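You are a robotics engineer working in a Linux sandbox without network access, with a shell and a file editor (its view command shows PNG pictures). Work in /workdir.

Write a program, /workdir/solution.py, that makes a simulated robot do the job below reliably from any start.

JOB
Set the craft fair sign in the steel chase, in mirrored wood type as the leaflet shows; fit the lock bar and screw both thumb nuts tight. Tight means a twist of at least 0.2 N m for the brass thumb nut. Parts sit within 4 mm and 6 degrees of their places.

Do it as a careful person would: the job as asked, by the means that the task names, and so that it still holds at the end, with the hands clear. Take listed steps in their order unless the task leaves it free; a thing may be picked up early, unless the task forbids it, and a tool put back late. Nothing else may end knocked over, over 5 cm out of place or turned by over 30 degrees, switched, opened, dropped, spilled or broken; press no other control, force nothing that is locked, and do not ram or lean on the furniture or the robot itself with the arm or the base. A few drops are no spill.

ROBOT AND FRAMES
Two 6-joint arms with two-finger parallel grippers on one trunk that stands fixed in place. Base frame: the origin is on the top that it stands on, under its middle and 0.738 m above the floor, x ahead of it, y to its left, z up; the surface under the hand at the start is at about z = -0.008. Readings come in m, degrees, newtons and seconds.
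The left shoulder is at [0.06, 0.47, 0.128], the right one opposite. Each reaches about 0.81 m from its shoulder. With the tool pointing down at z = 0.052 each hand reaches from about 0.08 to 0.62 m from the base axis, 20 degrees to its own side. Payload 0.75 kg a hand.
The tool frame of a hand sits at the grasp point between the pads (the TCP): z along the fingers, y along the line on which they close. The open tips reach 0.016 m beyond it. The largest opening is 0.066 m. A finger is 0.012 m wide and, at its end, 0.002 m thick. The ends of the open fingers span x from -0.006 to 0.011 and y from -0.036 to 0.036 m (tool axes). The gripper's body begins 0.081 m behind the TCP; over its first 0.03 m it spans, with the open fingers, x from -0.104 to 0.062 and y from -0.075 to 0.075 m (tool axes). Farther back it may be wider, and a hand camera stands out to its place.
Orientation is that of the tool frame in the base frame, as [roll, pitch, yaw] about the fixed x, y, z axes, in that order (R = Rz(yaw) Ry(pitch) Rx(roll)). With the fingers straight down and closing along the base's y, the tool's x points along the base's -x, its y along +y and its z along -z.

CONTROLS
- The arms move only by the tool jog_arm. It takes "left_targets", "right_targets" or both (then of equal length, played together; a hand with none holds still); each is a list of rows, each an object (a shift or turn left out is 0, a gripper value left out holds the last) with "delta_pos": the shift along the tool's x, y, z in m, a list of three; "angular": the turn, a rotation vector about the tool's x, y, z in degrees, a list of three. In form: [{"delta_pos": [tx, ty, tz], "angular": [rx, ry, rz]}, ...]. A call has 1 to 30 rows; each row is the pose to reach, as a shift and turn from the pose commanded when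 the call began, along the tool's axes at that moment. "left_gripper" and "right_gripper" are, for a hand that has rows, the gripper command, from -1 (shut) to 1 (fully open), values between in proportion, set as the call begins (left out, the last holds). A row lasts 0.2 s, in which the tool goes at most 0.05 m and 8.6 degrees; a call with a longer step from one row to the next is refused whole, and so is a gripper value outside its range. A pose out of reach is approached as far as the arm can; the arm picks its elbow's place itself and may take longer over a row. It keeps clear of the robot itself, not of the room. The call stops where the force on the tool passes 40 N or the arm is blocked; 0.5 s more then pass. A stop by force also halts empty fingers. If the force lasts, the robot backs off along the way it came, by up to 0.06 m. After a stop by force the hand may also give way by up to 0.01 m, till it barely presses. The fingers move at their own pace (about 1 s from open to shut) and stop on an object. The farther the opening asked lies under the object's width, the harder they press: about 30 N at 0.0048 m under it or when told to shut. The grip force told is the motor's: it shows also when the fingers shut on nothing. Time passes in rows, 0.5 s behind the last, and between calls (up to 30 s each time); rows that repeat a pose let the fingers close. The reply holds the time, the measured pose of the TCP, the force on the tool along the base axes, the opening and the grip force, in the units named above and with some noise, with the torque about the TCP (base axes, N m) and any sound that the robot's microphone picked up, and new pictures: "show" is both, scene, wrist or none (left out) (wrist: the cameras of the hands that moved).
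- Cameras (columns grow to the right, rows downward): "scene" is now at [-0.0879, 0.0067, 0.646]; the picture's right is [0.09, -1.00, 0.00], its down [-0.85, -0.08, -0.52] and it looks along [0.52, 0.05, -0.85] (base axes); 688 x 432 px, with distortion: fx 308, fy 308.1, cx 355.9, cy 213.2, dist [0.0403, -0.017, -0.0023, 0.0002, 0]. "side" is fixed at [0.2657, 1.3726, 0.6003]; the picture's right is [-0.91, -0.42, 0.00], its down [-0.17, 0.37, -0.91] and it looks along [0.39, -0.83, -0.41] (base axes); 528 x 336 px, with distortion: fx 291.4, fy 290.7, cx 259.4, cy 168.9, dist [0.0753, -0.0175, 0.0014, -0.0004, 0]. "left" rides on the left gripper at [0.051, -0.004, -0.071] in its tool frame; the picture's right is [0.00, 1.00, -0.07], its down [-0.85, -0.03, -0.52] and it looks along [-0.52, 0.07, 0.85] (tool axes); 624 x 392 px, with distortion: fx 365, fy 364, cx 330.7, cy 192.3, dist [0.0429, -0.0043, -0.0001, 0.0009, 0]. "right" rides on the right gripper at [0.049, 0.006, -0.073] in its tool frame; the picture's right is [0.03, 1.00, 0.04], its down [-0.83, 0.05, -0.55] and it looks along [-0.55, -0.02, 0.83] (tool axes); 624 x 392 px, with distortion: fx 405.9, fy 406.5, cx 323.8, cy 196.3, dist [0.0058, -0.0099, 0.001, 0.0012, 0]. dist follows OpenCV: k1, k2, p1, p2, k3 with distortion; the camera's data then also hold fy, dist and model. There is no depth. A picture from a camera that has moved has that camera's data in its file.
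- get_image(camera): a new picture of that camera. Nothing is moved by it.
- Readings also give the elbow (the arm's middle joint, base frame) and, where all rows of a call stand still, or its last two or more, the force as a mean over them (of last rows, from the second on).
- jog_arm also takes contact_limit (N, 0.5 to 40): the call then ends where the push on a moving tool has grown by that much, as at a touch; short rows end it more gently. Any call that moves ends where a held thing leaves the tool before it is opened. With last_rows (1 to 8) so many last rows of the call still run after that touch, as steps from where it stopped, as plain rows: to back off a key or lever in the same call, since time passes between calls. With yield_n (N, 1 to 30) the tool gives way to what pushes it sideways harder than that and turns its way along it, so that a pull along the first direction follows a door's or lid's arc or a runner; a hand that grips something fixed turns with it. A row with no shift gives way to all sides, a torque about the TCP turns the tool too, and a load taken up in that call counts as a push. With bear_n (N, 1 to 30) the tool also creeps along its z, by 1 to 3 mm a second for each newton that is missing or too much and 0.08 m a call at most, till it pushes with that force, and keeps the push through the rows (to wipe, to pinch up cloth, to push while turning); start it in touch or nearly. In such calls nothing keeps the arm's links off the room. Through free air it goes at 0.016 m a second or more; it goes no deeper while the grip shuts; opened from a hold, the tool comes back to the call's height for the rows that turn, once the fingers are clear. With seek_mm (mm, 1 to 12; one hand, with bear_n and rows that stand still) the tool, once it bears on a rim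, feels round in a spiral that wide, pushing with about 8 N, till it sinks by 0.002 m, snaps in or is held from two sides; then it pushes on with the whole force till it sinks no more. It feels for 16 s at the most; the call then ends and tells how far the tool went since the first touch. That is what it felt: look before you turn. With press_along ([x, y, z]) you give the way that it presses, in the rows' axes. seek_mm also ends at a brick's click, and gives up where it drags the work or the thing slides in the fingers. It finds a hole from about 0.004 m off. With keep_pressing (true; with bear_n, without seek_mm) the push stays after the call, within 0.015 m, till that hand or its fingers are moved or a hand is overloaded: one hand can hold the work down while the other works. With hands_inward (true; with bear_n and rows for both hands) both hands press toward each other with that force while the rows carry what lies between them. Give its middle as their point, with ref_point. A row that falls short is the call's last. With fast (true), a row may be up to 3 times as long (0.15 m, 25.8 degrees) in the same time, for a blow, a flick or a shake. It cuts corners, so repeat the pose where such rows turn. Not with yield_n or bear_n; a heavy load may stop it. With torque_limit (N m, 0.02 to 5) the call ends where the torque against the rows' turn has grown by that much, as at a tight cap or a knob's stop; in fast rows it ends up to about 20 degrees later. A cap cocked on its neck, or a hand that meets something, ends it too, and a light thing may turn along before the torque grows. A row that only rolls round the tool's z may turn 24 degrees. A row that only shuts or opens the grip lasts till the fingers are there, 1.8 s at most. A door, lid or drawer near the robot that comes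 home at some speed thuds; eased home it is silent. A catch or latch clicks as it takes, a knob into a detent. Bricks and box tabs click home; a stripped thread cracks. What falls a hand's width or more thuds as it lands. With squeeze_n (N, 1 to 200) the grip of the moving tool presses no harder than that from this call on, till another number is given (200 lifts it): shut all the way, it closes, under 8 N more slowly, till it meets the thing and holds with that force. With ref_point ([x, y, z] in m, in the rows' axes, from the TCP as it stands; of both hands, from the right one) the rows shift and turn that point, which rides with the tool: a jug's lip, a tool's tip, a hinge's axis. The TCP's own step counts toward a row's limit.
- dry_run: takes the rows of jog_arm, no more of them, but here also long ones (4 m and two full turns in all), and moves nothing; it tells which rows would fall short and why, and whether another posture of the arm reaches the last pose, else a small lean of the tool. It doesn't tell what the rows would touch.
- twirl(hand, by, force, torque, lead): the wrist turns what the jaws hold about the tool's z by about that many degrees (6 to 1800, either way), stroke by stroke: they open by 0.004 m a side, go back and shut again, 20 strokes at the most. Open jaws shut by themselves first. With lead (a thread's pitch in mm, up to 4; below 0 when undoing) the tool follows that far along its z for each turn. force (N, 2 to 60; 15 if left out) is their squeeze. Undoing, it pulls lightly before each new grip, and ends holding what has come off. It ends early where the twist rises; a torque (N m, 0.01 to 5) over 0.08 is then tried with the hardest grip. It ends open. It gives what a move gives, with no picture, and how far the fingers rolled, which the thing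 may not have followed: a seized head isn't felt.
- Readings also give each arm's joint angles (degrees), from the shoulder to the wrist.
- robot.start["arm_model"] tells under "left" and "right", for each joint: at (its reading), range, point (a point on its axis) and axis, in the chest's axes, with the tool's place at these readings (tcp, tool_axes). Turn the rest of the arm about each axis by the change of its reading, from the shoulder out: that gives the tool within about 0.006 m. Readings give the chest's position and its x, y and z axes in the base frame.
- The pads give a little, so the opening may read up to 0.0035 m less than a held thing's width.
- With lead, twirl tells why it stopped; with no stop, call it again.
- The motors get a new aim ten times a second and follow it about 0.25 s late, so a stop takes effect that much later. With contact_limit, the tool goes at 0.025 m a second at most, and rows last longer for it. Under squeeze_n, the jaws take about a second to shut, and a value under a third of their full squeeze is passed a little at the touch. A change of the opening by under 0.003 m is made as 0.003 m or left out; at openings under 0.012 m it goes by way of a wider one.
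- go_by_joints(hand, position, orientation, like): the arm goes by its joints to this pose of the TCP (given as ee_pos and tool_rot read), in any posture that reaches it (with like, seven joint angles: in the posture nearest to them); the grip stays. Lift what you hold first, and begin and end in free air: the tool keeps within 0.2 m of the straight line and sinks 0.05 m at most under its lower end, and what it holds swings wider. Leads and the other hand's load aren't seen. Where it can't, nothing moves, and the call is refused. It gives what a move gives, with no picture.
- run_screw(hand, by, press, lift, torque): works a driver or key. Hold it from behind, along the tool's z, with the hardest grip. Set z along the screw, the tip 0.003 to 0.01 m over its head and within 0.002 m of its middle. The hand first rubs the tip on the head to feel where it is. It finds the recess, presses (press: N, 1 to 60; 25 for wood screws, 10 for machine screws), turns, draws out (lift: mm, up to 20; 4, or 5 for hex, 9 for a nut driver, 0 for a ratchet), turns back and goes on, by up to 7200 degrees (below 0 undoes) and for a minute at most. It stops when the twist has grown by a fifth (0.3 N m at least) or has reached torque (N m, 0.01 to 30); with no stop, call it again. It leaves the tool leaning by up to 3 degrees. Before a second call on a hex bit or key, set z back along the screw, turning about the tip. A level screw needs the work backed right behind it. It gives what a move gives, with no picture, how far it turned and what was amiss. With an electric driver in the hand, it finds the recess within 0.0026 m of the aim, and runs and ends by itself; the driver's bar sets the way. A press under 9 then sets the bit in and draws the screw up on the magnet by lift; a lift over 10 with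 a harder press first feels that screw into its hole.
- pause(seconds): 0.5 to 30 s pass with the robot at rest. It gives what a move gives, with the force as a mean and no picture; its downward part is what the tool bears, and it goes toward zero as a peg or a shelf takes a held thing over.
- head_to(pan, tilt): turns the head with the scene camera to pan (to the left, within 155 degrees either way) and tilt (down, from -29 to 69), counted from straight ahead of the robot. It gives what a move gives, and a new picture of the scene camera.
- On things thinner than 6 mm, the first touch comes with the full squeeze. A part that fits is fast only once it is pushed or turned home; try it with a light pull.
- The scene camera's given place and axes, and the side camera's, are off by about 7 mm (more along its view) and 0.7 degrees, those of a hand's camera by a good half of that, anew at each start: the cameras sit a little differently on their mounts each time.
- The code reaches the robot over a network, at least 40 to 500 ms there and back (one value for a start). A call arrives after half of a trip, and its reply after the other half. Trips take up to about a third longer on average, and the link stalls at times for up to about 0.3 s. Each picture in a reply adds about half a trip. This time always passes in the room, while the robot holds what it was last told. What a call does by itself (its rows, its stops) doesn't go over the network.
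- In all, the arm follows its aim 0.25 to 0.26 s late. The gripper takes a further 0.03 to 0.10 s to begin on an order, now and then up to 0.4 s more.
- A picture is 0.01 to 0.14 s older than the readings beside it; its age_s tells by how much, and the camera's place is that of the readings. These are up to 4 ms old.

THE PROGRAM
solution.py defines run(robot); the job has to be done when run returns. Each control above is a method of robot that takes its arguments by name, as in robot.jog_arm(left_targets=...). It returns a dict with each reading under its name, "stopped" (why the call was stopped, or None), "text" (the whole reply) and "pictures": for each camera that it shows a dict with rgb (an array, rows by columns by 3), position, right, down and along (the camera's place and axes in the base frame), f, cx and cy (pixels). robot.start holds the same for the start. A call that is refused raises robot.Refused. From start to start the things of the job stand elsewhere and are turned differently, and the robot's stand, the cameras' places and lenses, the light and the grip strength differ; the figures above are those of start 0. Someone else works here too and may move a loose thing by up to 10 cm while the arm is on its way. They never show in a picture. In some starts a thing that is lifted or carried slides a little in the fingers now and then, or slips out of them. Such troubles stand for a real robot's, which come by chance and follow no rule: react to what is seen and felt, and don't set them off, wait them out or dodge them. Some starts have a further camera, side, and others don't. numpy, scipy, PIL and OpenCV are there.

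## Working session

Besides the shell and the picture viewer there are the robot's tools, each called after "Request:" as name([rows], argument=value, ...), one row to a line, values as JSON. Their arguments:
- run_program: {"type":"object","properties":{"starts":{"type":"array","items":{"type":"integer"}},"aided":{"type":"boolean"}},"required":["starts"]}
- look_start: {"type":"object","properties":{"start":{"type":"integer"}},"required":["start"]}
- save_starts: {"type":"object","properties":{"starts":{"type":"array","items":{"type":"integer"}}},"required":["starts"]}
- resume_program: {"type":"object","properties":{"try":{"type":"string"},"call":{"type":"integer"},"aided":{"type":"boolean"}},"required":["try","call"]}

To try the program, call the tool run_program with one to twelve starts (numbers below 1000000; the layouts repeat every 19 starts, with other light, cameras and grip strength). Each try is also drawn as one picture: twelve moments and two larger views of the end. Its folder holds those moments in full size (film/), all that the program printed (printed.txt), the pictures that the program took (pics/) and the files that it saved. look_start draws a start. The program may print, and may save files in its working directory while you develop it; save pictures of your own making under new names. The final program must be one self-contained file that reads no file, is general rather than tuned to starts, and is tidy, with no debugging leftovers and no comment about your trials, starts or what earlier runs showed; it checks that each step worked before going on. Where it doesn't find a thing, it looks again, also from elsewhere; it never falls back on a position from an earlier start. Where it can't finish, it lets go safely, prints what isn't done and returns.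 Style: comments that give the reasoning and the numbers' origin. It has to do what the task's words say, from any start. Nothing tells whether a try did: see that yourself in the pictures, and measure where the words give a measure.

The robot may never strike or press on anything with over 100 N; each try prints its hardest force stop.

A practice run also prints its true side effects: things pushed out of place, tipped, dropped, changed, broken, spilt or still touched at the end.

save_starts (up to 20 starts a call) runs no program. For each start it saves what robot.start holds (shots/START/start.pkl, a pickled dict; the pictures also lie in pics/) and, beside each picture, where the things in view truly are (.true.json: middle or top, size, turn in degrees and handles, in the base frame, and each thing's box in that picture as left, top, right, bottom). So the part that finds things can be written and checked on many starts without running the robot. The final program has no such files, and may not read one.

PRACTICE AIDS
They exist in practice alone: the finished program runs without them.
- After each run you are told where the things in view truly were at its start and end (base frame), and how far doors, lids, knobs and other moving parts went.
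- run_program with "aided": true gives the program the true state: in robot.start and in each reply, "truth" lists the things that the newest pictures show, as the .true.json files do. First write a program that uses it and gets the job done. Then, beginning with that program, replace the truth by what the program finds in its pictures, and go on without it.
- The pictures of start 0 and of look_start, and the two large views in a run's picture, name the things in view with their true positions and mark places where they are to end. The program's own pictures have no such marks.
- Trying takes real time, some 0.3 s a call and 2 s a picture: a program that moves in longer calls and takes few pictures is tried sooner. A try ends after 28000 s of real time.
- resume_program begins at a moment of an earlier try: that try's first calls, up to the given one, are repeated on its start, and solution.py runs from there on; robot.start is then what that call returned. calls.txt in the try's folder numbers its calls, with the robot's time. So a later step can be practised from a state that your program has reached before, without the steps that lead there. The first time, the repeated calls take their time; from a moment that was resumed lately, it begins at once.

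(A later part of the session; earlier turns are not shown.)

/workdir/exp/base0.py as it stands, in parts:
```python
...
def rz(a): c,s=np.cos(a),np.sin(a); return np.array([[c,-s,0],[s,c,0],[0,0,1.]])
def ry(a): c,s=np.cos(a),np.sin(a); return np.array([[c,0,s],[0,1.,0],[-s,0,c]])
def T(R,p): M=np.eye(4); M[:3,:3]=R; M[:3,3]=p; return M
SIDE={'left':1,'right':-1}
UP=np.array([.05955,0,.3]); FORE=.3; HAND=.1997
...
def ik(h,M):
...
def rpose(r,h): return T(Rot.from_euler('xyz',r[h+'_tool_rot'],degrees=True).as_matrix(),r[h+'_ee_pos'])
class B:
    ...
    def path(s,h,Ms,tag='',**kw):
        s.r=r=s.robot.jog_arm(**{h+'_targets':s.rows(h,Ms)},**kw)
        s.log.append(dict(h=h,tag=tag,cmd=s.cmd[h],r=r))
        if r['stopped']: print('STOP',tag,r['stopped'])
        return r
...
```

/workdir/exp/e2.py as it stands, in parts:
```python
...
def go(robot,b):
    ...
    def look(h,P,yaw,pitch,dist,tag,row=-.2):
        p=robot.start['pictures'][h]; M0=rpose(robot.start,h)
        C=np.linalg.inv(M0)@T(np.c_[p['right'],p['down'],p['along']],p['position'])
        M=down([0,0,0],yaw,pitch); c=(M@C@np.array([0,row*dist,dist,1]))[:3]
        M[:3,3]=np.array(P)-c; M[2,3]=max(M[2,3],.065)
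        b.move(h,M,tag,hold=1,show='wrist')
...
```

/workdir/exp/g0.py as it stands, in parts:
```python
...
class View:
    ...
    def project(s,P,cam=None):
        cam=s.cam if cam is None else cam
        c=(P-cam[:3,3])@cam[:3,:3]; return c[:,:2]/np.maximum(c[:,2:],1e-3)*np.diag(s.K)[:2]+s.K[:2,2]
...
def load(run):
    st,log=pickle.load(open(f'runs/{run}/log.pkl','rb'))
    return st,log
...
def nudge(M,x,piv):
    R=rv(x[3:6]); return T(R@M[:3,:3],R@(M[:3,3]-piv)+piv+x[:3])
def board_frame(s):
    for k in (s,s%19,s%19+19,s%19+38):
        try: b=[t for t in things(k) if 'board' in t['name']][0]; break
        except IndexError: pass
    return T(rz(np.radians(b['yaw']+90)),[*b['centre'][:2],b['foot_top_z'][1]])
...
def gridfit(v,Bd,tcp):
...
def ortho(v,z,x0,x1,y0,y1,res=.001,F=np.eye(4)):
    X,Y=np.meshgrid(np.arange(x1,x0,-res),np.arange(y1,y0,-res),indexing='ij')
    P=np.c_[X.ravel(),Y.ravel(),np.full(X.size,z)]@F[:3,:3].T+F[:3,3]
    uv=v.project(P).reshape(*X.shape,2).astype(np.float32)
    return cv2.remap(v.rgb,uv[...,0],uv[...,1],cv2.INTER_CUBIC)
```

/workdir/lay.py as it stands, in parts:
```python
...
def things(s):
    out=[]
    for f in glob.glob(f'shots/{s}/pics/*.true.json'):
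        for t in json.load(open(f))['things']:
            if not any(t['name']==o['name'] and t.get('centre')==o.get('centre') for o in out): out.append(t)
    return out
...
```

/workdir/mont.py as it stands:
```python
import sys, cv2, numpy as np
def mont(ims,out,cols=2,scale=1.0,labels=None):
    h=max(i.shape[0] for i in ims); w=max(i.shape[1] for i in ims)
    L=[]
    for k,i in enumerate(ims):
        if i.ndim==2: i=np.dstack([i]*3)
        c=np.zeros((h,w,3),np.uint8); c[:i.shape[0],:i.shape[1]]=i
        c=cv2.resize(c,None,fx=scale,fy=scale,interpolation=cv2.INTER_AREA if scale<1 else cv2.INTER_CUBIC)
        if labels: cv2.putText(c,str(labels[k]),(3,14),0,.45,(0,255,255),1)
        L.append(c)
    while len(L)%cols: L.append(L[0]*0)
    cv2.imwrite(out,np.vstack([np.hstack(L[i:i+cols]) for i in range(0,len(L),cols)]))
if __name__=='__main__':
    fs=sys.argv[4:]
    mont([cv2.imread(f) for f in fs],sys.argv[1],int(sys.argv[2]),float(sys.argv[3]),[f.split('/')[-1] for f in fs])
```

View /workdir/v/a.png

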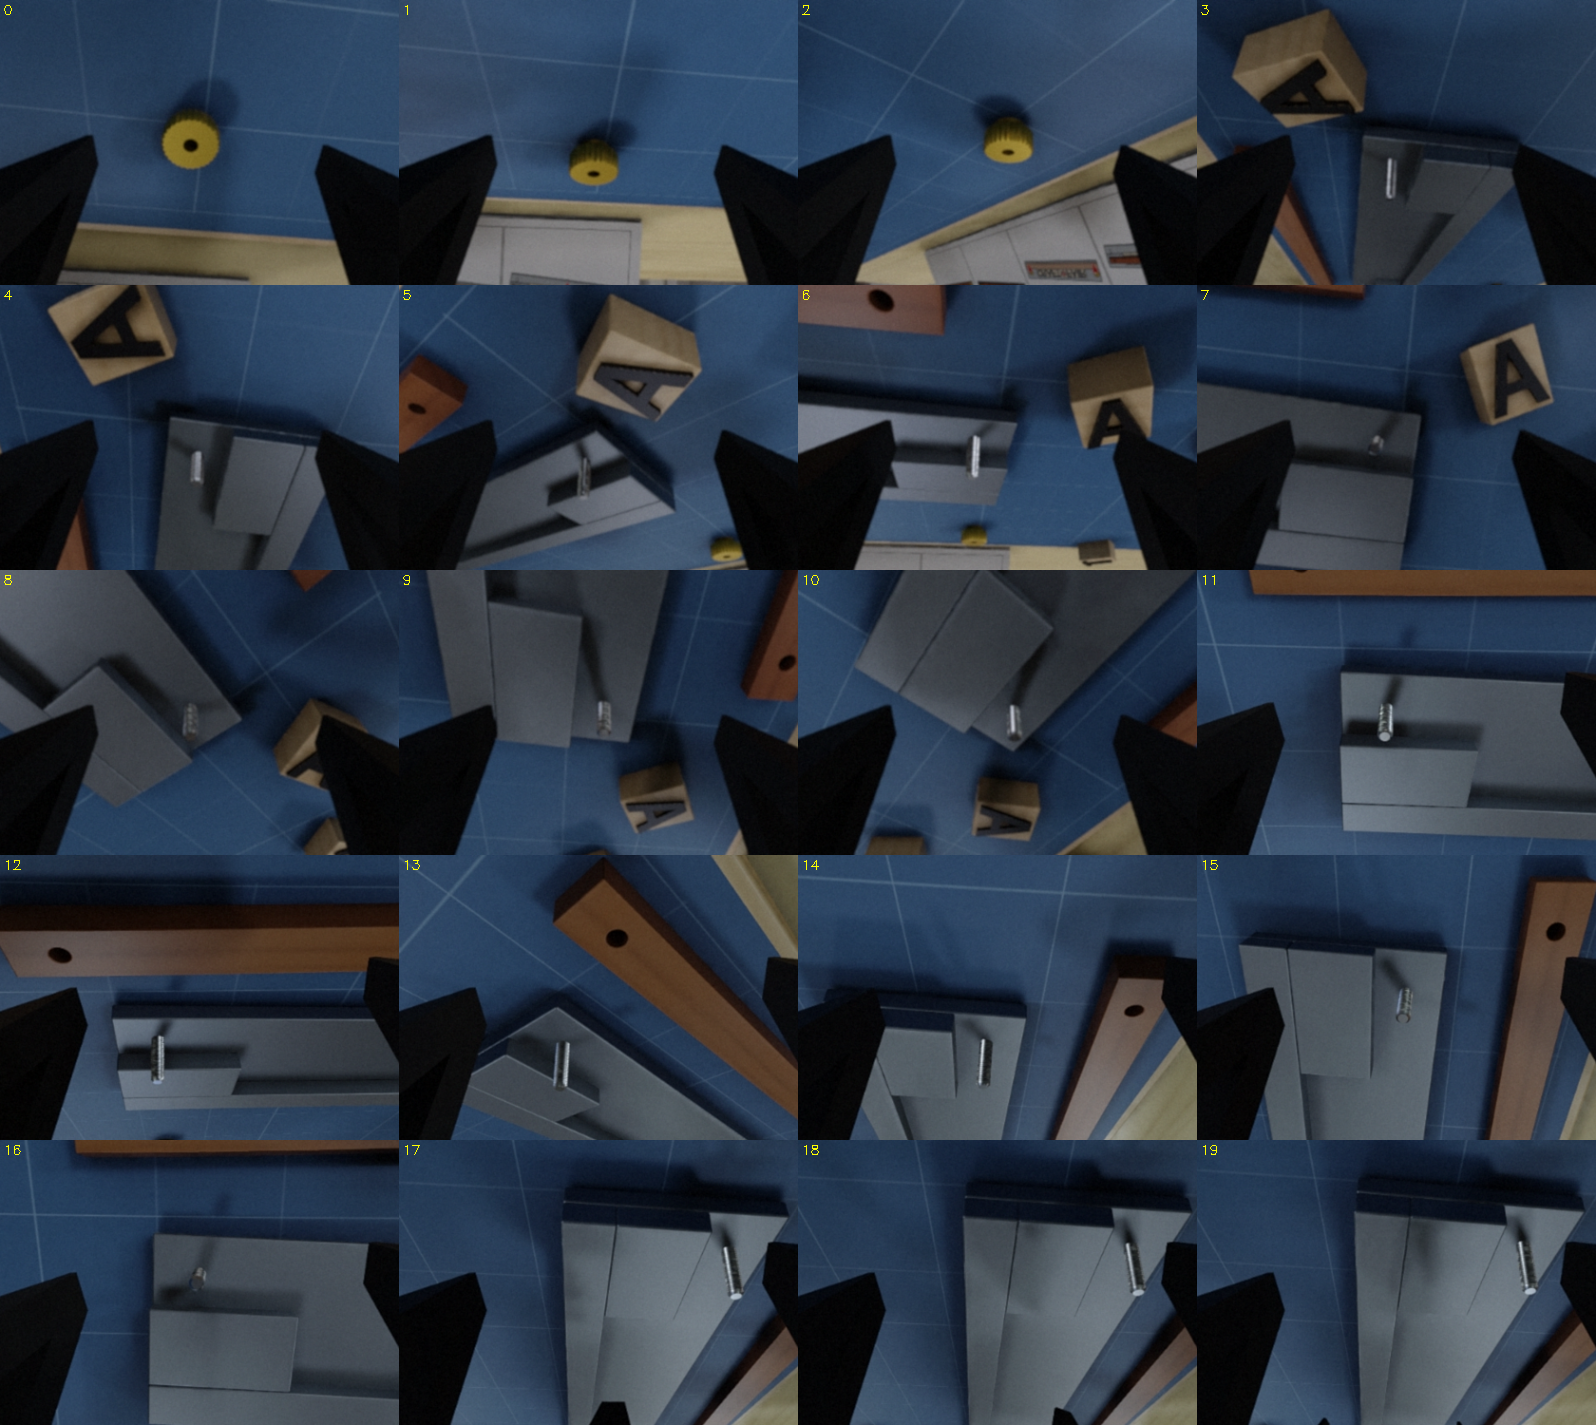

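```bash
cd /workdir
cat >> exp/g0.py <<'E'
def sample(img,uv):
    sh=uv.shape[:-1]; u=uv.reshape(sh[0],-1,2).astype(np.float32)
    return cv2.remap(img,u[...,0],u[...,1],cv2.INTER_LINEAR).reshape(*sh,-1)
def hidden(P,eye,boxes):
    out=np.zeros(len(P),bool); d=eye-P; d[np.abs(d)<1e-9]=1e-9
    for lo,hi in boxes:
        a=(np.array(lo)+2e-4-P)/d;b=(np.array(hi)-2e-4-P)/d
        t0=np.minimum(a,b).max(1);t1=np.maximum(a,b).min(1)
        out|=(t1>np.maximum(t0,0))
    return out
def fmask(v):
    if not hasattr(v,'fm'):
        d=(cv2.GaussianBlur(v.rgb,(0,0),1.5).max(2)<24).astype(np.uint8)
        d=cv2.morphologyEx(d,cv2.MORPH_OPEN,np.ones((5,5)));d[:110]=0
        n,lab=cv2.connectedComponents(d); m=np.isin(lab,[k for k in(lab[-20,20],lab[-20,-20],lab[-10,120],lab[-10,-100]) if k])
        m|=v.rgb.max(2)==0; m[[0,-1]]=1;m[:,[0,-1]]=1
        v.fm=cv2.dilate(m.astype(np.uint8),np.ones((17,17)))
    return v.fm
def edges(v,P,D,r):
    uv=v.project(P); t=v.project(P+D*1e-4)-uv; t/=np.linalg.norm(t,axis=1,keepdims=True)+1e-12; n=t[:,::-1]*[1,-1]
    s=np.arange(-r-1,r+1.01,.5)
    pr=np.mean([sample(v.rgb,uv[:,None]+k*t[:,None]+s[:,None]*n[:,None]) for k in(-2,-1,0,1,2)],0)
    from scipy.ndimage import gaussian_filter1d
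    g=np.linalg.norm(gaussian_filter1d(pr,1.6,axis=1,order=1,mode='nearest'),axis=2)*2
    k=np.argmax((g*np.exp(-.5*(s/r)**2))[:,1:-1]*((g[:,1:-1]>=g[:,2:])&(g[:,1:-1]>=g[:,:-2])),1)+1; i=np.arange(len(P))
    a,b,c=g[i,k-1],g[i,k],g[i,k+1]
    off=s[k]+.25*np.clip((a-c)/(a-2*b+c-1e-6),-1,1)
    ok=(b>1.5)&(sample(1-fmask(v),uv[:,None])[:,0,0]>0)
    return uv+n*off[:,None],n,ok*np.minimum(b/6,1)
def fit(views,model,x,rs=(8,4,2),free=None):
    x=np.array(x,float); free=np.arange(len(x)) if free is None else np.array(free)
    for r in rs:
        obs=[]
        for v in views:
            P,D,vis=model(x,v); q,n,w=edges(v,P,D,r); obs.append((q,n,w*vis))
        def res(y):
            z=x.copy();z[free]=y
            return np.concatenate([(((v.project(model(z,v)[0])-q)*n).sum(1)*w)[w>0] for v,(q,n,w) in zip(views,obs)]+[(y-x[free])*20])
        o=least_squares(res,x[free],loss='cauchy',f_scale=r/4,x_scale=1e-3); x[free]=o.x
    return x,np.median(np.abs(o.fun))
def segs(S):
    P=[];D=[]
    for a,b,n in S:
        a,b=np.array(a,float),np.array(b,float);t=(np.arange(n)+1)/(n+1);P.append(a+t[:,None]*(b-a));D.append(np.tile((b-a)/np.linalg.norm(b-a),(n,1)))
    return np.vstack(P),np.vstack(D)
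def app(F,P): return P@F[:3,:3].T+F[:3,3]
def getviews(run,s,tags):
    import os
    f=f'v/cache_{run}.pkl'; C=pickle.load(open(f,'rb')) if os.path.exists(f) else {}
    st,log=load(run);Bd=board_frame(s);out=[]
    for i,l in enumerate(log):
        if l['tag'] in tags and l['r'].get('pictures'):
            h=l['h'];v=View(l['r']['pictures'][h]);v.l=l
            if i not in C: C[i]=v.cam if gridfit(v,Bd,l['r'][h+'_ee_pos']) else None
            if C[i] is not None: v.cam=C[i]; out.append(v)
    pickle.dump(C,open(f,'wb'));return out
def draw(v,P,k=2,gain=1.6):
    im=cv2.resize(np.clip(v.rgb*gain,0,255).astype(np.uint8)[...,::-1],None,fx=k,fy=k,interpolation=cv2.INTER_CUBIC)
    for u in (v.project(P)+.5)*k:
        if 0<=u[0]<im.shape[1] and 0<=u[1]<im.shape[0]: im[int(u[1]),int(u[0])]=(0,0,255)
    return im
def crop(v,im,P,r,k=2):
    u=(v.project(np.array([P]))[0]*k); return cv2.getRectSubPix(im,(2*r,2*r),(int(u[0])+.5,int(u[1])+.5))
E
cat > exp/t1.py <<'E'
exec(open('exp/g0.py').read())
V=getviews('007_start19',19,('chase','seeother','other'))+getviews('005_start0',0,('close',))
def chase(x,v):
    X,Y,a,L,W,hp,hr,wr,Ls,we=x; F=T(rz(a),[X,Y,0]); l,w=L/2,W/2; xr=w-wr; xe=xr-we
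    S=[((-w,-l,hp),(-w,l,hp),80),((w,-l,hr),(w,l,hr),80),((xr,-Ls/2,hr),(xr,Ls/2,hr),60),((xr,-Ls/2,hp),(xr,Ls/2,hp),30)]
    B=[((-w,-l,0),(w,l,hp)),((xr,-l,0),(w,l,hr)),((xe,Ls/2,0),(w,l,hr)),((xe,-l,0),(w,-Ls/2,hr))]
    for s in(1,-1): S+=[((-w,s*l,hp),(xe,s*l,hp),12),((xe,s*l,hr),(w,s*l,hr),16),((xe,s*l,hr),(xe,s*Ls/2,hr),16),((xe,s*Ls/2,hr),(xr,s*Ls/2,hr),12)]
    P,D=segs(S); return app(F,P),D@F[:3,:3].T,~hidden(P,app(np.linalg.inv(F),v.cam[:3,3]),B)
Bd=board_frame(0);I=np.linalg.inv(Bd); c=app(I,np.array([.293,.107,0]))
x0=[c[0],c[1],np.radians(-2),.359,.079,.006,.015,.013,.245,.033]
for sub in(V,V[:8]+V[-5:-2],V[8:14]+V[-2:]):
    x,e=fit(sub,chase,x0,(6,4,2,2)); print(x*1000,e)
    if sub is V: x0=x
x=x0;F=T(rz(x[2]),[x[0],x[1],0])
a=np.linspace(0,2*np.pi,24,endpoint=False);ring=np.c_[np.cos(a),np.sin(a),0*a];tang=np.c_[-np.sin(a),np.cos(a),0*a]
def stud(y,v):
    c=app(F,np.array([y[0],y[1],0])); d=v.cam[:3,3]-c; n=np.array([-d[1],d[0],0]);n/=np.linalg.norm(n)
    P,D=segs([(c+s*n*y[2]+[0,0,.008],c+s*n*y[2]+[0,0,.029],14) for s in(1,-1)])
    return P,D,np.ones(len(P))
ims=[]
for s in(1,-1):
    y,e=fit(V,stud,[-.019,s*.162,.003],(5,3,2,2));print('stud',y*1000,e)
    for v in (V[:8] if s>0 else V[8:14]+V[15:16]):
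        c=app(F,np.array([y[0],y[1],0]))
        ims.append(crop(v,draw(v,np.vstack([chase(x,v)[0],c+ring*y[2]+[0,0,.0305],c+ring*y[2]+[0,0,x[5]]]),2),c+[.005,0,.018],140))
mont(ims,'v/a.png',5,1)
def bar(x,v):
    X,Y,a,L,W,h,d,r=x;F=T(rz(a),[X,Y,0]); l,w=L/2,W/2
    P,D=segs([((s*w,-l,h),(s*w,l,h),80) for s in(1,-1)]+[((-w,s*l,h),(w,s*l,h),10) for s in(1,-1)])
    P=np.vstack([P]+[ring*r+[0,s*d,h] for s in(1,-1)]);D=np.vstack([D,tang,tang])
    return app(F,P),D@F[:3,:3].T,np.ones(len(P))
c=app(I,np.array([.205,.084,0]))
print('bar',fit(V,bar,[c[0],c[1],np.radians(1),.356,.021,.011,.162,.0033],(6,4,2,2))[0]*1000)
def nut(x,v): return np.vstack([ring*x[3]+x[:3],ring*x[4]+x[:3]]),np.vstack([tang,tang]),np.ones(48)
c=app(I,np.array([.452,.265,0]))
print('nut',fit(getviews('007_start19',19,('nut',))+getviews('007_start19',19,('glyph',))[5:6],nut,[c[0],c[1],.015,.0115,.003],(6,4,2,2))[0]*1000)
E
time python3 -W ignore -c "exec(open('exp/t1.py').read())"
```

```text
[-47.96  27.49 -36.51 358.79  78.24   8.52  17.93  17.98 242.89  32.09] 0.33539651173032453
[-48.11  27.44 -37.37 358.92  78.31   8.59  18.02  18.21 242.78  31.99] 0.28994077002728513
[-47.91  27.95 -37.07 359.72  78.2    8.65  18.1   18.06 244.2   31.99] 0.26962281121271625
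stud [-18.68 160.9    3.12] 0.4676403066213324
stud [ -20.69 -162.83    1.96] 0.5831372916609983
bar [-134.76    0.1    17.39  355.28   20.4    10.76  160.88    3.26]
nut [102.16 194.45  14.75  11.29   2.72]
real	0m16.694s
user	0m25.250s
sys	0m0.553s
```

View /workdir/v/a.png

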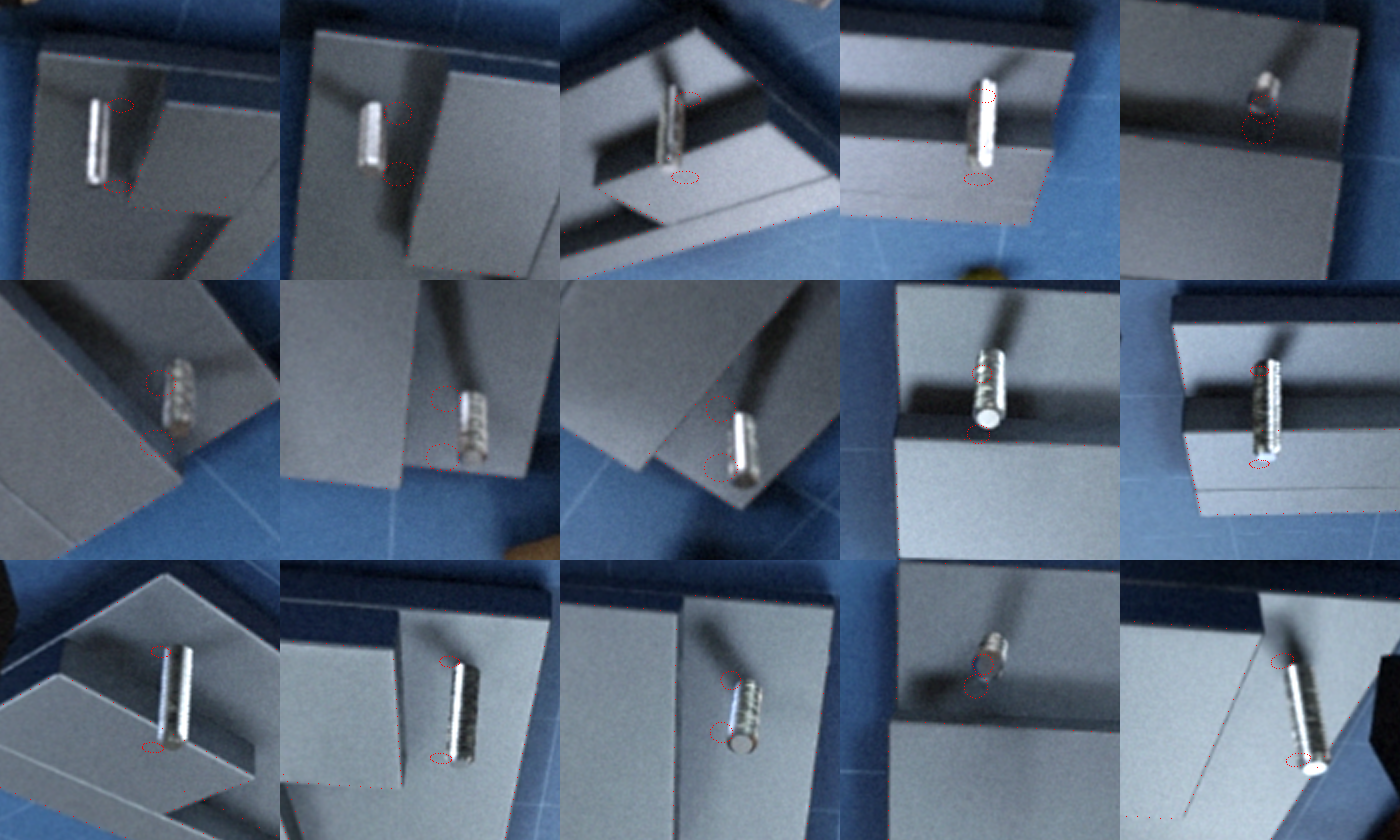

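```bash
cd /workdir && sed -i 's/\[-.019,s\*.162,.003\],(5,3,2,2)/[-.024,s*.161,.003],(3,2,2,2)/' exp/t1.py && python3 -W ignore -c "exec(open('exp/t1.py').read())" | grep stud; cp exp/t1.py exp/measure_chase.py; python3 mont.py v/a.png 1 .8 v/a.png
cat > exp/t2.py <<'E'
exec(open('exp/g0.py').read())
V=getviews('007_start19',19,('glyph','chase'))+getviews('005_start0',0,('close','survey'))
Bd=board_frame(0);I=np.linalg.inv(Bd)
def block(x,v):
    X,Y,Z,a,w,l,h=x;F=T(rz(a),[X,Y,Z]);w/=2;l/=2
    S=[]
    for s in(1,-1):
        for z in(0,h): S+=[((s*w,-l,z),(s*w,l,z),10),((-w,s*l,z),(w,s*l,z),8)]
        for t in(1,-1): S+=[((s*w,t*l,0),(s*w,t*l,h),5)]
    P,D=segs(S); e=app(np.linalg.inv(F),v.cam[:3,3])
    c=P-[0,0,h/2];half=np.array([w,l,h/2]); on=np.abs(np.abs(c)-half)<1e-7
    front=(on&(np.sign(c)*(e-P)>0)).sum(1)
    return app(F,P),D@F[:3,:3].T,front==1
ims=[];G=[]
for t in things(0):
    if 'block' not in t['name']: continue
    c=app(I,np.array(t['centre'])); z=-.012 if c[2]<.005 else 0
    W=[v for v in V if sample(1-fmask(v),v.project(c[None])[None])[0,0,0]>0]
    x,e=fit(W,block,[c[0],c[1],z,np.radians(t['yaw']+3),t['size'][0],.034,.02],(6,4,2,2),[0,1,3,4,5,6])
    print(t['name'],len(W),x[[0,1,4,5,6]]*1000,np.degrees(x[3])-3-t['yaw'],round(e,2))
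    v=min(W,key=lambda v:np.linalg.norm((v.cam[:3,3]-c)*[3,3,1]))
    x,e=fit([v],block,x,(3,2),[0,1,3])
    F=T(rz(x[3]+np.pi/2),x[:3]); o=ortho(v,.0218,-.02,.02,-.02,.02,.0002,F)[:200,:200]; G.append((t['name'],o))
    ims.append(np.clip(o*1.6,0,255).astype(np.uint8)[...,::-1]); ims.append(crop(v,draw(v,block(x,v)[0],1),c,100,1))
mont(ims,'v/b.png',8,1);pickle.dump(G,open('v/glyph.pkl','wb'))
import collections
d=collections.defaultdict(list)
for s in range(19):
    Ts=things(s);L=[t for t in Ts if 'chase' in t['name']][0]['size'][0]
    for t in Ts:
        if 'size' in t: d[t['name']].append(np.array(t['size'])*.359/L*1000)
for k in d: print(k,np.mean(d[k],0),(np.max(d[k],0)+np.min(d[k],0))/2,np.ptp(d[k],axis=0))
E
python3 -W ignore -c "exec(open('exp/t2.py').read())"
```

```text
stud [-24.21 160.75   2.88] 0.5029345982992307
stud [ -24.   -161.11    2.49] 0.4170366826929132
letter r block 4 [ -77.48 -362.93   26.19   33.76   18.37] 0.16327410997844538 0.24
letter i block 6 [-132.91  363.32   12.74   33.23   20.39] 0.768782044362581 0.28
letter a block 16 [-101.02  243.56   27.94   33.49   19.13] 0.2612060096908948 0.26
letter f block 8 [-73.06 403.21  19.97  33.57  19.37] -0.07596135688473282 0.35
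flower block 2 [-193.25 -343.58   31.16   33.92   18.51] -0.05343448254222949 0.08
letter t block 8 [110.18 248.44  22.13  33.68  19.56] 0.5266767899546778 0.19
letter f block 7 [ -19.55 -321.23   20.48   33.51   19.16] 0.0026888943572176416 0.21
letter a block 6 [ -28.36 -381.83   27.97   33.52   19.  ] 0.07909909938834403 0.21
letter r block 2 [-168.2  -246.66   25.26   34.85   14.2 ] 0.4940625868201778 0.08
letter c block 13 [-72.48 324.08  24.12  33.39  19.37] 0.02233215309605896 0.22
steel type chase [359.    78.58  30.85] [359.    78.5   30.88] [0.   1.   0.94]
letter r block [26.24 33.66 21.74] [26.17 33.69 21.83] [0.92 0.72 0.84]
letter i block [13.   33.66 21.74] [13.03 33.69 21.83] [0.75 0.72 0.84]
letter a block [28.03 33.66 21.74] [27.99 33.69 21.83] [0.91 0.72 0.84]
letter f block [20.66 33.66 21.74] [20.64 33.69 21.83] [0.84 0.72 0.84]
flower block [30.85 33.66 21.74] [30.88 33.69 21.83] [0.94 0.72 0.84]
letter t block [22.51 33.66 21.74] [22.43 33.69 21.83] [0.85 0.72 0.84]
letter c block [24.4  33.66 21.74] [24.28 33.69 21.83] [0.96 0.72 0.84]
lock bar [355.21  20.66  11.15] [355.52  20.64  11.23] [1.13 0.84 0.89]
brass thumb nut [23.84 22.72 14.94] [23.93 22.82 14.96] [0.88 0.88 0.72]
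blue work board [835.8  330.43  11.66] [837.9  331.26  11.69] [63.58 25.14  0.89]
typesetting leaflet [407.52 187.27 257.13] [406.84 186.95 256.7 ] [26.32 12.09 16.61]
```

View /workdir/v/a.png

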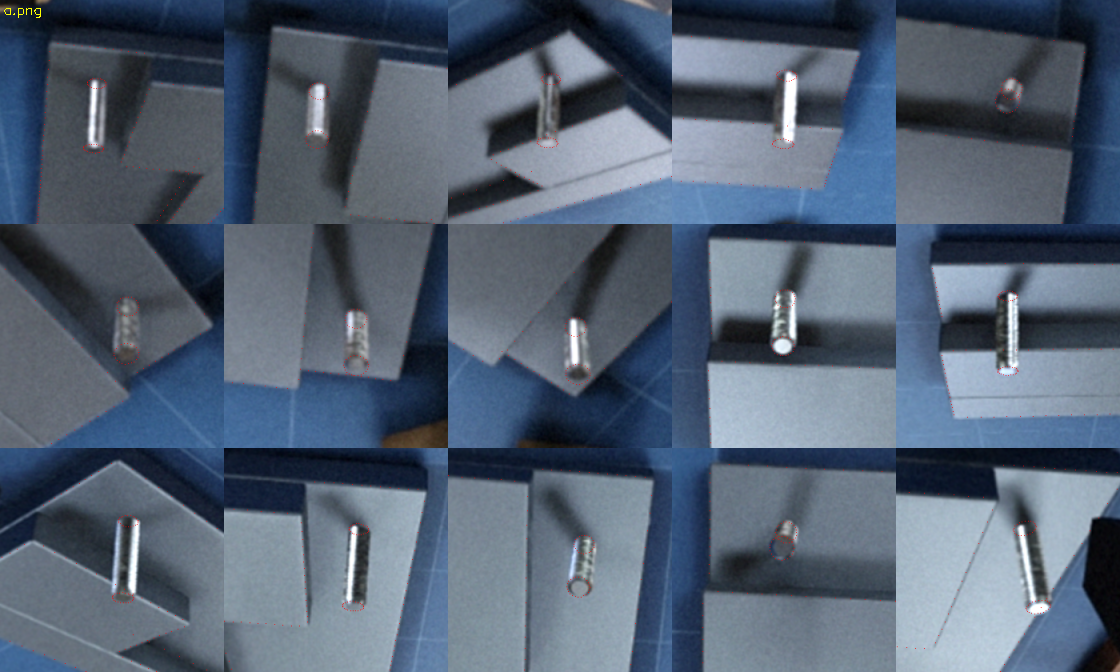

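View /workdir/v/b.png

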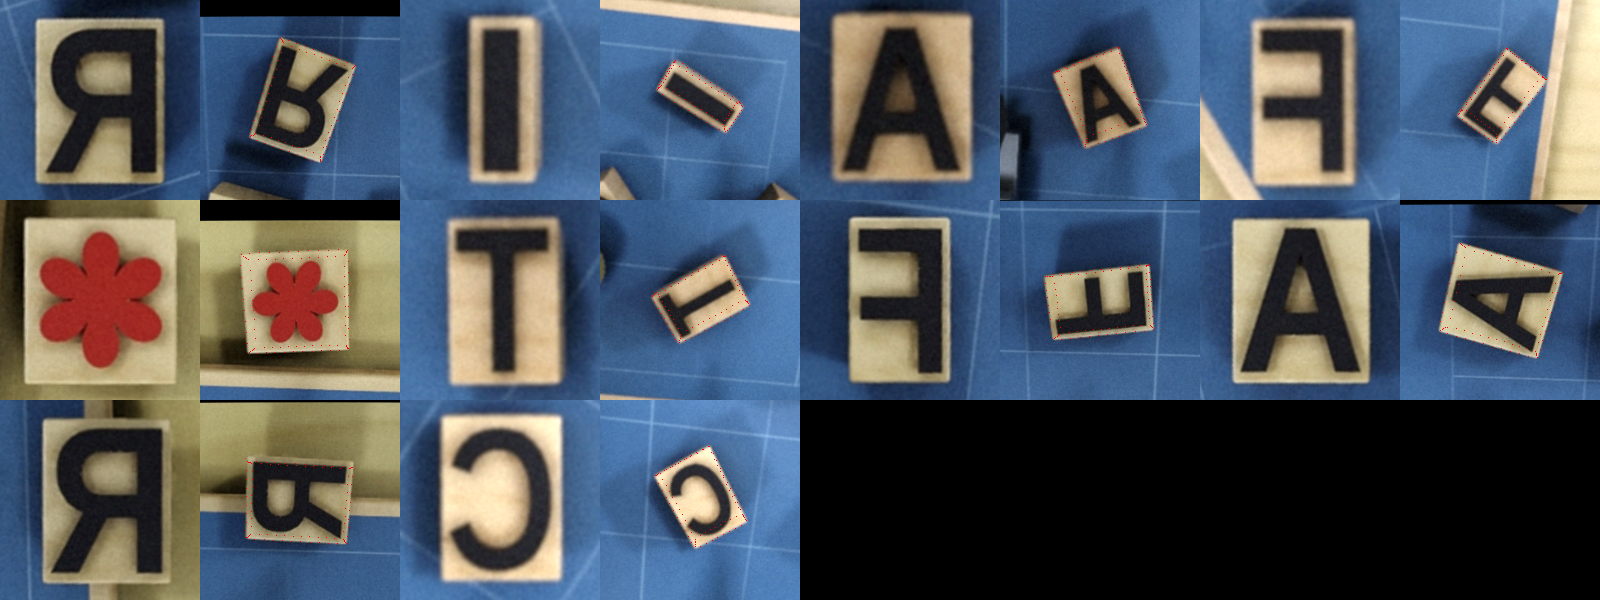

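```bash
cd /workdir
cat > exp/t3.py <<'E'
exec(open('exp/g0.py').read())
def frames(h,q):
    s=-SIDE[h]; q=np.radians(q); p=np.array([.06,.47*SIDE[h],.128]);A=[];P=[]
    A.append([0,0,s]);P.append(p); R=rz(s*q[0]); A.append(R[:,1]);P.append(p)
    R=R@ry(q[1]); p=p+R@UP; A.append(R[:,1]);P.append(p)
    R=R@ry(q[2]); p=p+R[:,2]*FORE; A.append(s*R[:,2]);P.append(p)
    R=R@rz(s*q[3]);A.append(R[:,1]);P.append(p);R=R@ry(q[4]);A.append(s*R[:,2]);P.append(p)
    return np.array(A),np.array(P),p+R[:,2]*HAND
def skew(v): return np.array([[0,-v[2],v[1]],[v[2],0,-v[0]],[-v[1],v[0],0]])
def feats(h,M,cam):
    A,P,t=frames(h,ik(h,M)); J=np.vstack([np.cross(A,t-P).T,A.T])
    ms=[(.8,(P[1]+P[2])/2,1),(.8,(P[2]+P[3])/2,2),(.8,P[3]+.4*(t-P[3]),4)]
    tau=np.array([sum(m*np.cross(c-P[j],[0,0,-9.81])@A[j] for m,c,k in ms if j<=k) for j in range(6)])
    R=M[:3,:3]
    Jc=np.block([[R,-skew(t-cam)@R],[np.zeros((3,3)),R]]); Jb=np.block([[np.eye(3),-skew(t-[.35,.1,0])],[np.zeros((3,3)),np.eye(3)]])
    return np.hstack([J*.04,(J*tau)[:,1:5]*[.002,.004,.01,.01],Jc*np.repeat([.003,.005],3),Jb*[.001,.001,.001,1e-4,1e-4,.005]])
for run,s in(('007_start19',19),('005_start0',0),('005_start2',2),('005_start5',5)):
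  Bd=board_frame(s)
  for h in SIDE:
    V=[v for v in getviews(run,s,('glyph','nut','chase','other','f0','survey','close')) if v.l['h']==h]
    Y=[];H=[];Q=[]
    for v in V:
        M=rpose(v.l['r'],h)
        if ik(h,M) is None or v.l['r'][h+'_joint angles'][3]<20: continue
        Mt=Bd@v.cam@np.linalg.inv(v.read)@M; Q.append(ik(h,M))
        Y.append(np.r_[(Mt-M)[:3,3],Rot.from_matrix(Mt[:3,:3]@M[:3,:3].T).as_rotvec()]);H.append(feats(h,M,v.read[:3,3]))
    w=np.tile(1/np.repeat([.0003,.002],3),len(Y));y=np.concatenate(Y);A=np.vstack(H)
    x=np.linalg.solve((A.T*w*w)@A+np.eye(A.shape[1]),(A.T*w*w)@y); r=(y-A@x).reshape(-1,6)*np.repeat([1000,57.3],3)
    print(run,h,len(Y),r.std(0),'dq',x[:6]*.04*57.3,'flex',x[6:10],'cam',x[10:13]*3,x[13:16]*.005*57.3)
    if s==19 and h=='left':
        for a,b in zip(Q,r): print('  ',np.round(a),b)
E
python3 -W ignore -c "exec(open('exp/t3.py').read())"
python3 -W ignore -c "
exec(open('exp/g0.py').read())
st,log=load('007_start19')
ims=[]
for h in SIDE:
    I=np.array([View(l['r']['pictures'][h]).rgb for l in log if l['h']==h and l['r'].get('pictures')][:22])
    m=np.percentile(I,75,axis=0); ims.append((np.clip(m/110,0,1)**.6*255).astype(np.uint8)[100:,:,::-1])
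mont(ims,'v/a.png',1,1.8)"
```

```text
007_start19 left 20 [0.18 0.23 0.29 0.14 0.09 0.03] dq [-0.24 -0.13  0.19 -0.04  0.27  0.38] flex [ 0.02  0.36 -0.63 -0.26] cam [3.91 1.55 0.68] [-0.39 -0.16 -0.02]
   [  5. -13. 136.   2.  76.   4.] [ 0.25  0.41  0.11 -0.43  0.12  0.02]
   [ 28.  -2. 125.   9.  76.  24.] [-0.13  0.09 -0.02  0.04  0.03  0.02]
   [ -3.  -2. 124.  -1.  78.  -3.] [-0.04 -0.35  0.03 -0.13 -0.    0.07]
   [17. 33. 72.  6. 94. 17.] [ 0.4  -0.1   0.56 -0.12  0.18 -0.01]
   [ 12.  -0. 123.   5.  78.  10.] [ 0.02 -0.15 -0.11 -0.15 -0.03  0.04]
   [28. 20. 94. -0. 67. 28.] [-0.1  -0.05  0.25 -0.01 -0.18  0.04]
   [ 40.   5. 122. -27.  38.  59.] [-0.01  0.2  -0.02  0.06 -0.07  0.06]
   [ 12.   4. 124.  38.  37. -75.] [-0.25  0.18  0.63  0.11 -0.14  0.04]
   [ 12. -11. 140.  32.  50. -98.] [ 0.09 -0.12  0.09  0.17 -0.08  0.03]
   [ 37.  -7. 128.  -0.  59. -53.] [-0.05 -0.07  0.04  0.08 -0.02  0.07]
   [ 38. -26. 150.   4.  36. -10.] [ 0.21 -0.03 -0.18  0.16 -0.08  0.05]
   [ 68. -16. 145. -33.  47.  90.] [ 0.27  0.4  -0.23  0.19  0.    0.04]
   [ 32.   9. 112.  13.  81.  28.] [-0.13  0.01 -0.22  0.04 -0.07  0.01]
   [ 46.  -3. 125.  -0.  59.  91.] [ 0.02  0.12  0.07  0.04  0.02 -0.04]
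   [ 45.  -1. 121.  -0.  60. 135.] [ 0.08 -0.36 -0.22  0.11 -0.11  0.04]
   [ 43.   1. 119.  -0.  60. 162.] [ 0.04  0.    0.02  0.1  -0.11  0.02]
   [62. 34. 69. -0. 77. 62.] [-0.39 -0.03 -0.35  0.01 -0.17 -0.02]
   [62. 34. 69. -0. 78. 17.] [-0.2  -0.53 -0.37  0.13 -0.11  0.08]
   [ 62.  34.  68.  -0.  78. -27.] [ 0.03  0.13 -0.46  0.04 -0.13  0.03]
   [43. 27. 83. -0. 72. -2.] [-0.02  0.17  0.42 -0.02 -0.05 -0.03]
007_start19 right 11 [0.36 0.21 0.62 0.2  0.2  0.09] dq [ 1.91 -0.11  0.1  -3.17 -2.13 -1.74] flex [ 0.1  -0.67  0.06 -0.99] cam [-3.93  1.95  0.32] [ 0.33  0.27 -0.04]
005_start0 left 12 [0.34 0.24 0.48 0.06 0.1  0.04] dq [-0.35 -0.22  0.49 -0.08  0.66  0.4 ] flex [ 0.1  -0.32 -0.35  0.57] cam [-0.64 -0.4   0.76] [ 0.23  0.04 -0.  ]
005_start0 right 7 [0.56 0.61 0.91 0.16 0.14 0.04] dq [ 2.33 -0.14  0.15 -3.12 -2.12 -1.75] flex [ 0.23 -0.94  1.31 -1.02] cam [-5.29 -6.44  1.49] [-0.06  0.2   0.02]
005_start2 left 12 [0.5  0.34 0.69 0.09 0.12 0.03] dq [ 0.4  -0.53 -0.09  0.96 -0.54  0.22] flex [ 0.27 -0.46  2.04  0.54] cam [-2.38  7.33 -2.01] [-0.55  0.01 -0.05]
005_start2 right 7 [0.26 0.22 0.67 0.02 0.05 0.02] dq [ 0.36 -0.23  0.2   0.68 -1.23 -0.78] flex [-0.1  -0.26  1.1  -0.39] cam [-1.29 -2.37  3.13] [0.07 0.32 0.  ]
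005_start5 left 12 [0.45 0.37 0.7  0.07 0.1  0.05] dq [ 0.4  -0.1  -0.55  1.73 -1.86  0.73] flex [-0.2   0.48  0.84  0.57] cam [-5.82  7.17 -0.84] [ 0.02 -0.2  -0.06]
005_start5 right 7 [0.26 0.19 0.4  0.05 0.09 0.02] dq [ 1.09  0.27 -0.26 -4.25 -0.33  2.26] flex [ 0.23  0.06 -0.31  0.75] cam [2.25 5.27 4.18] [ 0.51 -0.8  -0.01]
```

View /workdir/v/a.png

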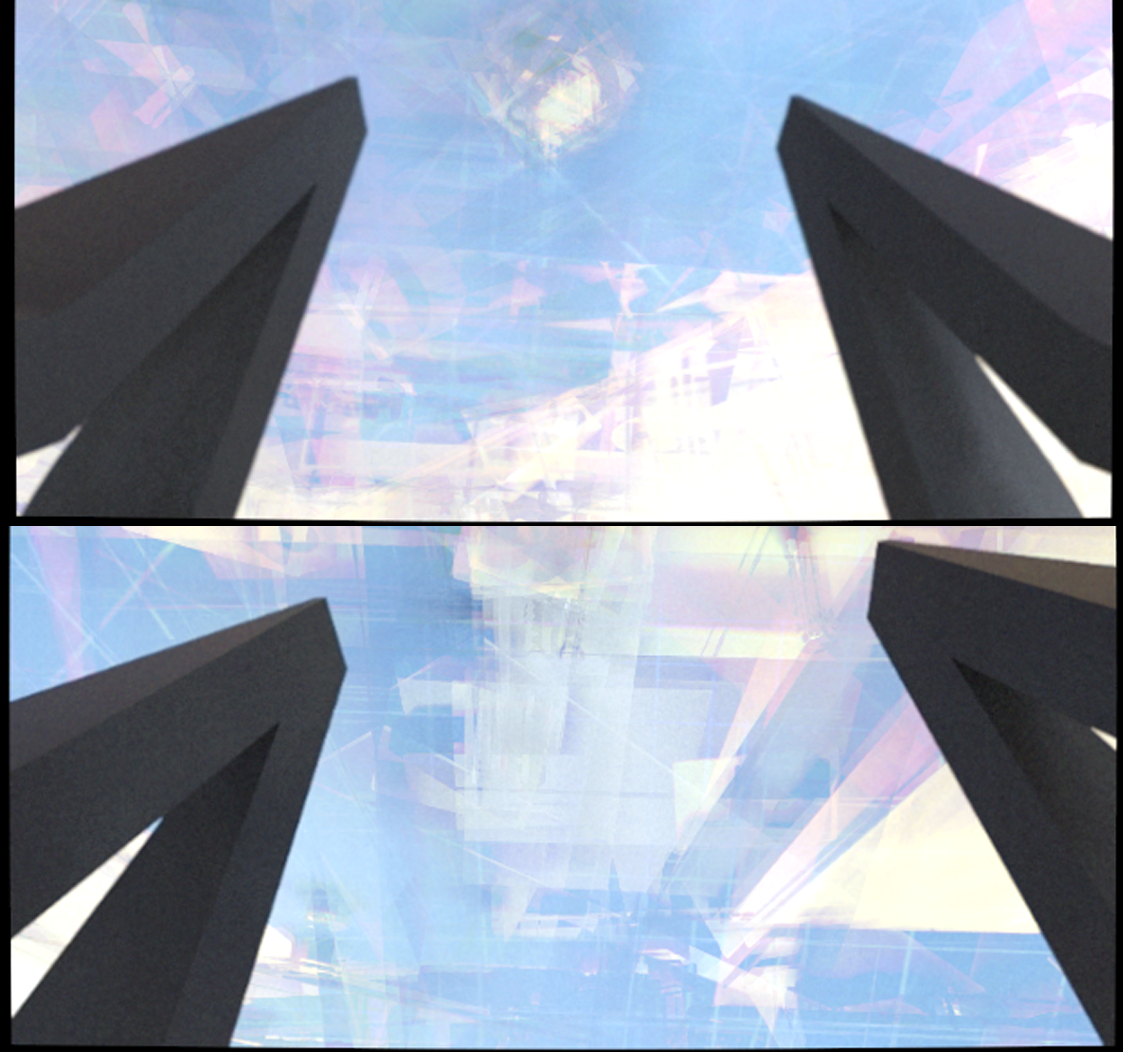

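```bash
cd /workdir && cat > exp/measure_finger.py <<'E'
exec(open('exp/g0.py').read())
import os
from scipy.ndimage import gaussian_filter1d
G=[]
def mk(r,h):
    v=View(r['pictures'][h]); v.w=r[h+'_width']; v.cam=np.linalg.inv(rpose(r,h))@v.read; v.c0=v.cam.copy(); return v
for s in sorted(map(int,os.listdir('shots'))):
    r=pickle.load(open(f'shots/{s}/start.pkl','rb'))
    for h in SIDE: G.append([mk(r,h)]); G[-1][0].s=(s,h)
for s in(0,2,5):
    st,log=load(f'005_start{s}')
    for h in SIDE:
        g=[g for g in G if g[0].s==(s,h)][0]; g+=[mk(l['r'],h) for l in log if l['tag']=='finger' and l['h']==h][:4]; print([v.w for v in g])
def model(m,w):
    xa,xb,z,y0,t,ix,iy,ox,oy=m; S=[]
    for s in(1,-1):
        y=w/2+y0; L=[((xa+ox*.03,s*(y+t+oy*.03),z-.03),(xa,s*(y+t),z),20),((xa,s*y,z),(xb,s*y,z),8),((xb,s*y,z),(xb-ix*.04,s*(y+iy*.04),z-.04),24)]
        S+=[(a,b,n) if s>0 else (b,a,n) for a,b,n in L]
    return segs(S)
def fedges(v,P,D,r):
    uv=v.project(P); t=v.project(P+D*1e-4)-uv; t/=np.linalg.norm(t,axis=1,keepdims=True); n=t[:,::-1]*[-1,1]
    s=np.arange(-r-4,r+4.01,.5)
    pr=np.mean([sample(v.rgb,uv[:,None]+k*t[:,None]+s[:,None]*n[:,None]) for k in(-1,0,1)],0).mean(2)
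    g=gaussian_filter1d(pr,1.6,axis=1,order=1,mode='nearest')
    sc=(np.minimum(g[:,7:-7],4)/(pr[:,:-14]+4)**2)*((g[:,7:-7]>=g[:,8:-6])&(g[:,7:-7]>=g[:,6:-8]))*(pr[:,:-14]>0)
    k=sc.argmax(1)+7;i=np.arange(len(P));a,b,c=g[i,k-1],g[i,k],g[i,k+1]
    off=s[k]+.25*np.clip((a-c)/(a-2*b+c-1e-6),-1,1);q=uv+n*off[:,None]
    return q,n,(b>1)&(q[:,0]>12)&(q[:,0]<610)&(q[:,1]<380)
def setc(g,x):
    for v in g: v.cam=nudge(v.c0,x,v.c0[:3,3])
def res(g,m,x,obs):
    setc(g,x); return np.concatenate([((v.project(model(m,v.w)[0])-q)*n).sum(1)[w] for v,(q,n,w) in zip(g,obs)])
SIG=np.repeat([.003,.005],3)
m=np.array([.006,-.006,.016,0,.001,.2,0,.2,.3]);X=np.zeros((len(G),6))
for r in(40,30,20,12,8,5,3,3,3):
    O=[]
    for g,x in zip(G,X): setc(g,x); O.append([fedges(v,*model(m,v.w),r) for v in g])
    for it in range(4):
        N=9+6*len(G);H=np.zeros((N,N));b=np.zeros(N);E=[]
        for k,(g,o) in enumerate(zip(G,O)):
            p=np.r_[m,X[k]];f=lambda p:res(g,p[:9],p[9:],o);e=f(p);J=np.array([(f(p+d)-e)/1e-6 for d in np.eye(15)*1e-6]).T
            w=1/(1+(e/(r/6))**2)/(r/3)**2;ix=np.r_[:9,9+6*k:15+6*k];H[np.ix_(ix,ix)]+=(J.T*w)@J;b[ix]-=(J.T*w)@e
            H[ix[9:],ix[9:]]+=1/SIG**2;b[ix[9:]]-=X[k]/SIG**2;E.append(np.median(np.abs(e)))
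        H[range(9),range(9)]+=np.r_[[1e5]*5,[100]*4];d=np.linalg.solve(H,b);m+=d[:9];X+=d[9:].reshape(-1,6)
    print(r,m[:5]*1000,np.round(m[5:]*100,1),np.median(E),np.max(E))
print(X.std(0)*np.repeat([1000,57.3],3),np.abs(X).max(0)*np.repeat([1000,57.3],3))
for g,x in zip(G,X):
    if g[0].s[0]==19: print(g[0].s,x*np.repeat([1000,57.3],3))
E
python3 -W ignore -c "exec(open('exp/measure_finger.py').read())"
```

```text
[0.066, 0.066, 0.0501, 0.033, 0.017]
[0.066, 0.066, 0.0501, 0.033, 0.017]
[0.066, 0.066, 0.0499, 0.0329, 0.017]
[0.066, 0.066, 0.0499, 0.0329, 0.017]
[0.066, 0.066, 0.0501, 0.033, 0.017]
[0.066, 0.066, 0.0501, 0.033, 0.017]
40 [ 7.1  -2.34 16.2   0.49  1.85] [48.3 14.7 15.8 47.4] 1.8167514357048455 21.831718635143247
30 [ 6.44 -1.99 16.15  0.07  4.63] [48.9 16.5 21.7 40.7] 0.9220154766972437 4.713343507196081
20 [ 6.86 -2.04 16.07  0.01  4.16] [43.2 13.7 21.9 39.5] 0.45601729253530976 3.060947881165507
12 [ 7.4  -1.99 15.9  -0.07  3.16] [36.9 10.4 20.8 42.1] 0.22309734713277896 1.0199189645292575
8 [ 7.58 -1.98 15.92 -0.07  2.79] [36.2 10.1 20.2 43.4] 0.17032955912795483 0.5154783186972733
5 [ 7.63 -2.   15.96 -0.06  2.65] [36.2 10.1 20.  43.9] 0.13623188024474242 0.4404585241645336
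3 [ 7.63 -2.02 15.99 -0.05  2.62] [36.2 10.1 20.  43.8] 0.10077761529216725 0.4286768696044708
3 [ 7.62 -2.03 16.   -0.05  2.62] [36.2 10.1 20.  43.7] 0.0998612890396615 0.4245080243453767
3 [ 7.62 -2.03 16.   -0.05  2.62] [36.2 10.1 20.  43.7] 0.09790289986423728 0.42441630874596853
[3.58 2.27 4.48 0.21 0.17 0.24] [10.24  5.65  9.54  0.65  0.4   0.6 ]
(19, 'left') [ 3.32  1.56  1.48 -0.35  0.06  0.07]
(19, 'right') [-3.45  2.16  1.86  0.42  0.02  0.02]
```

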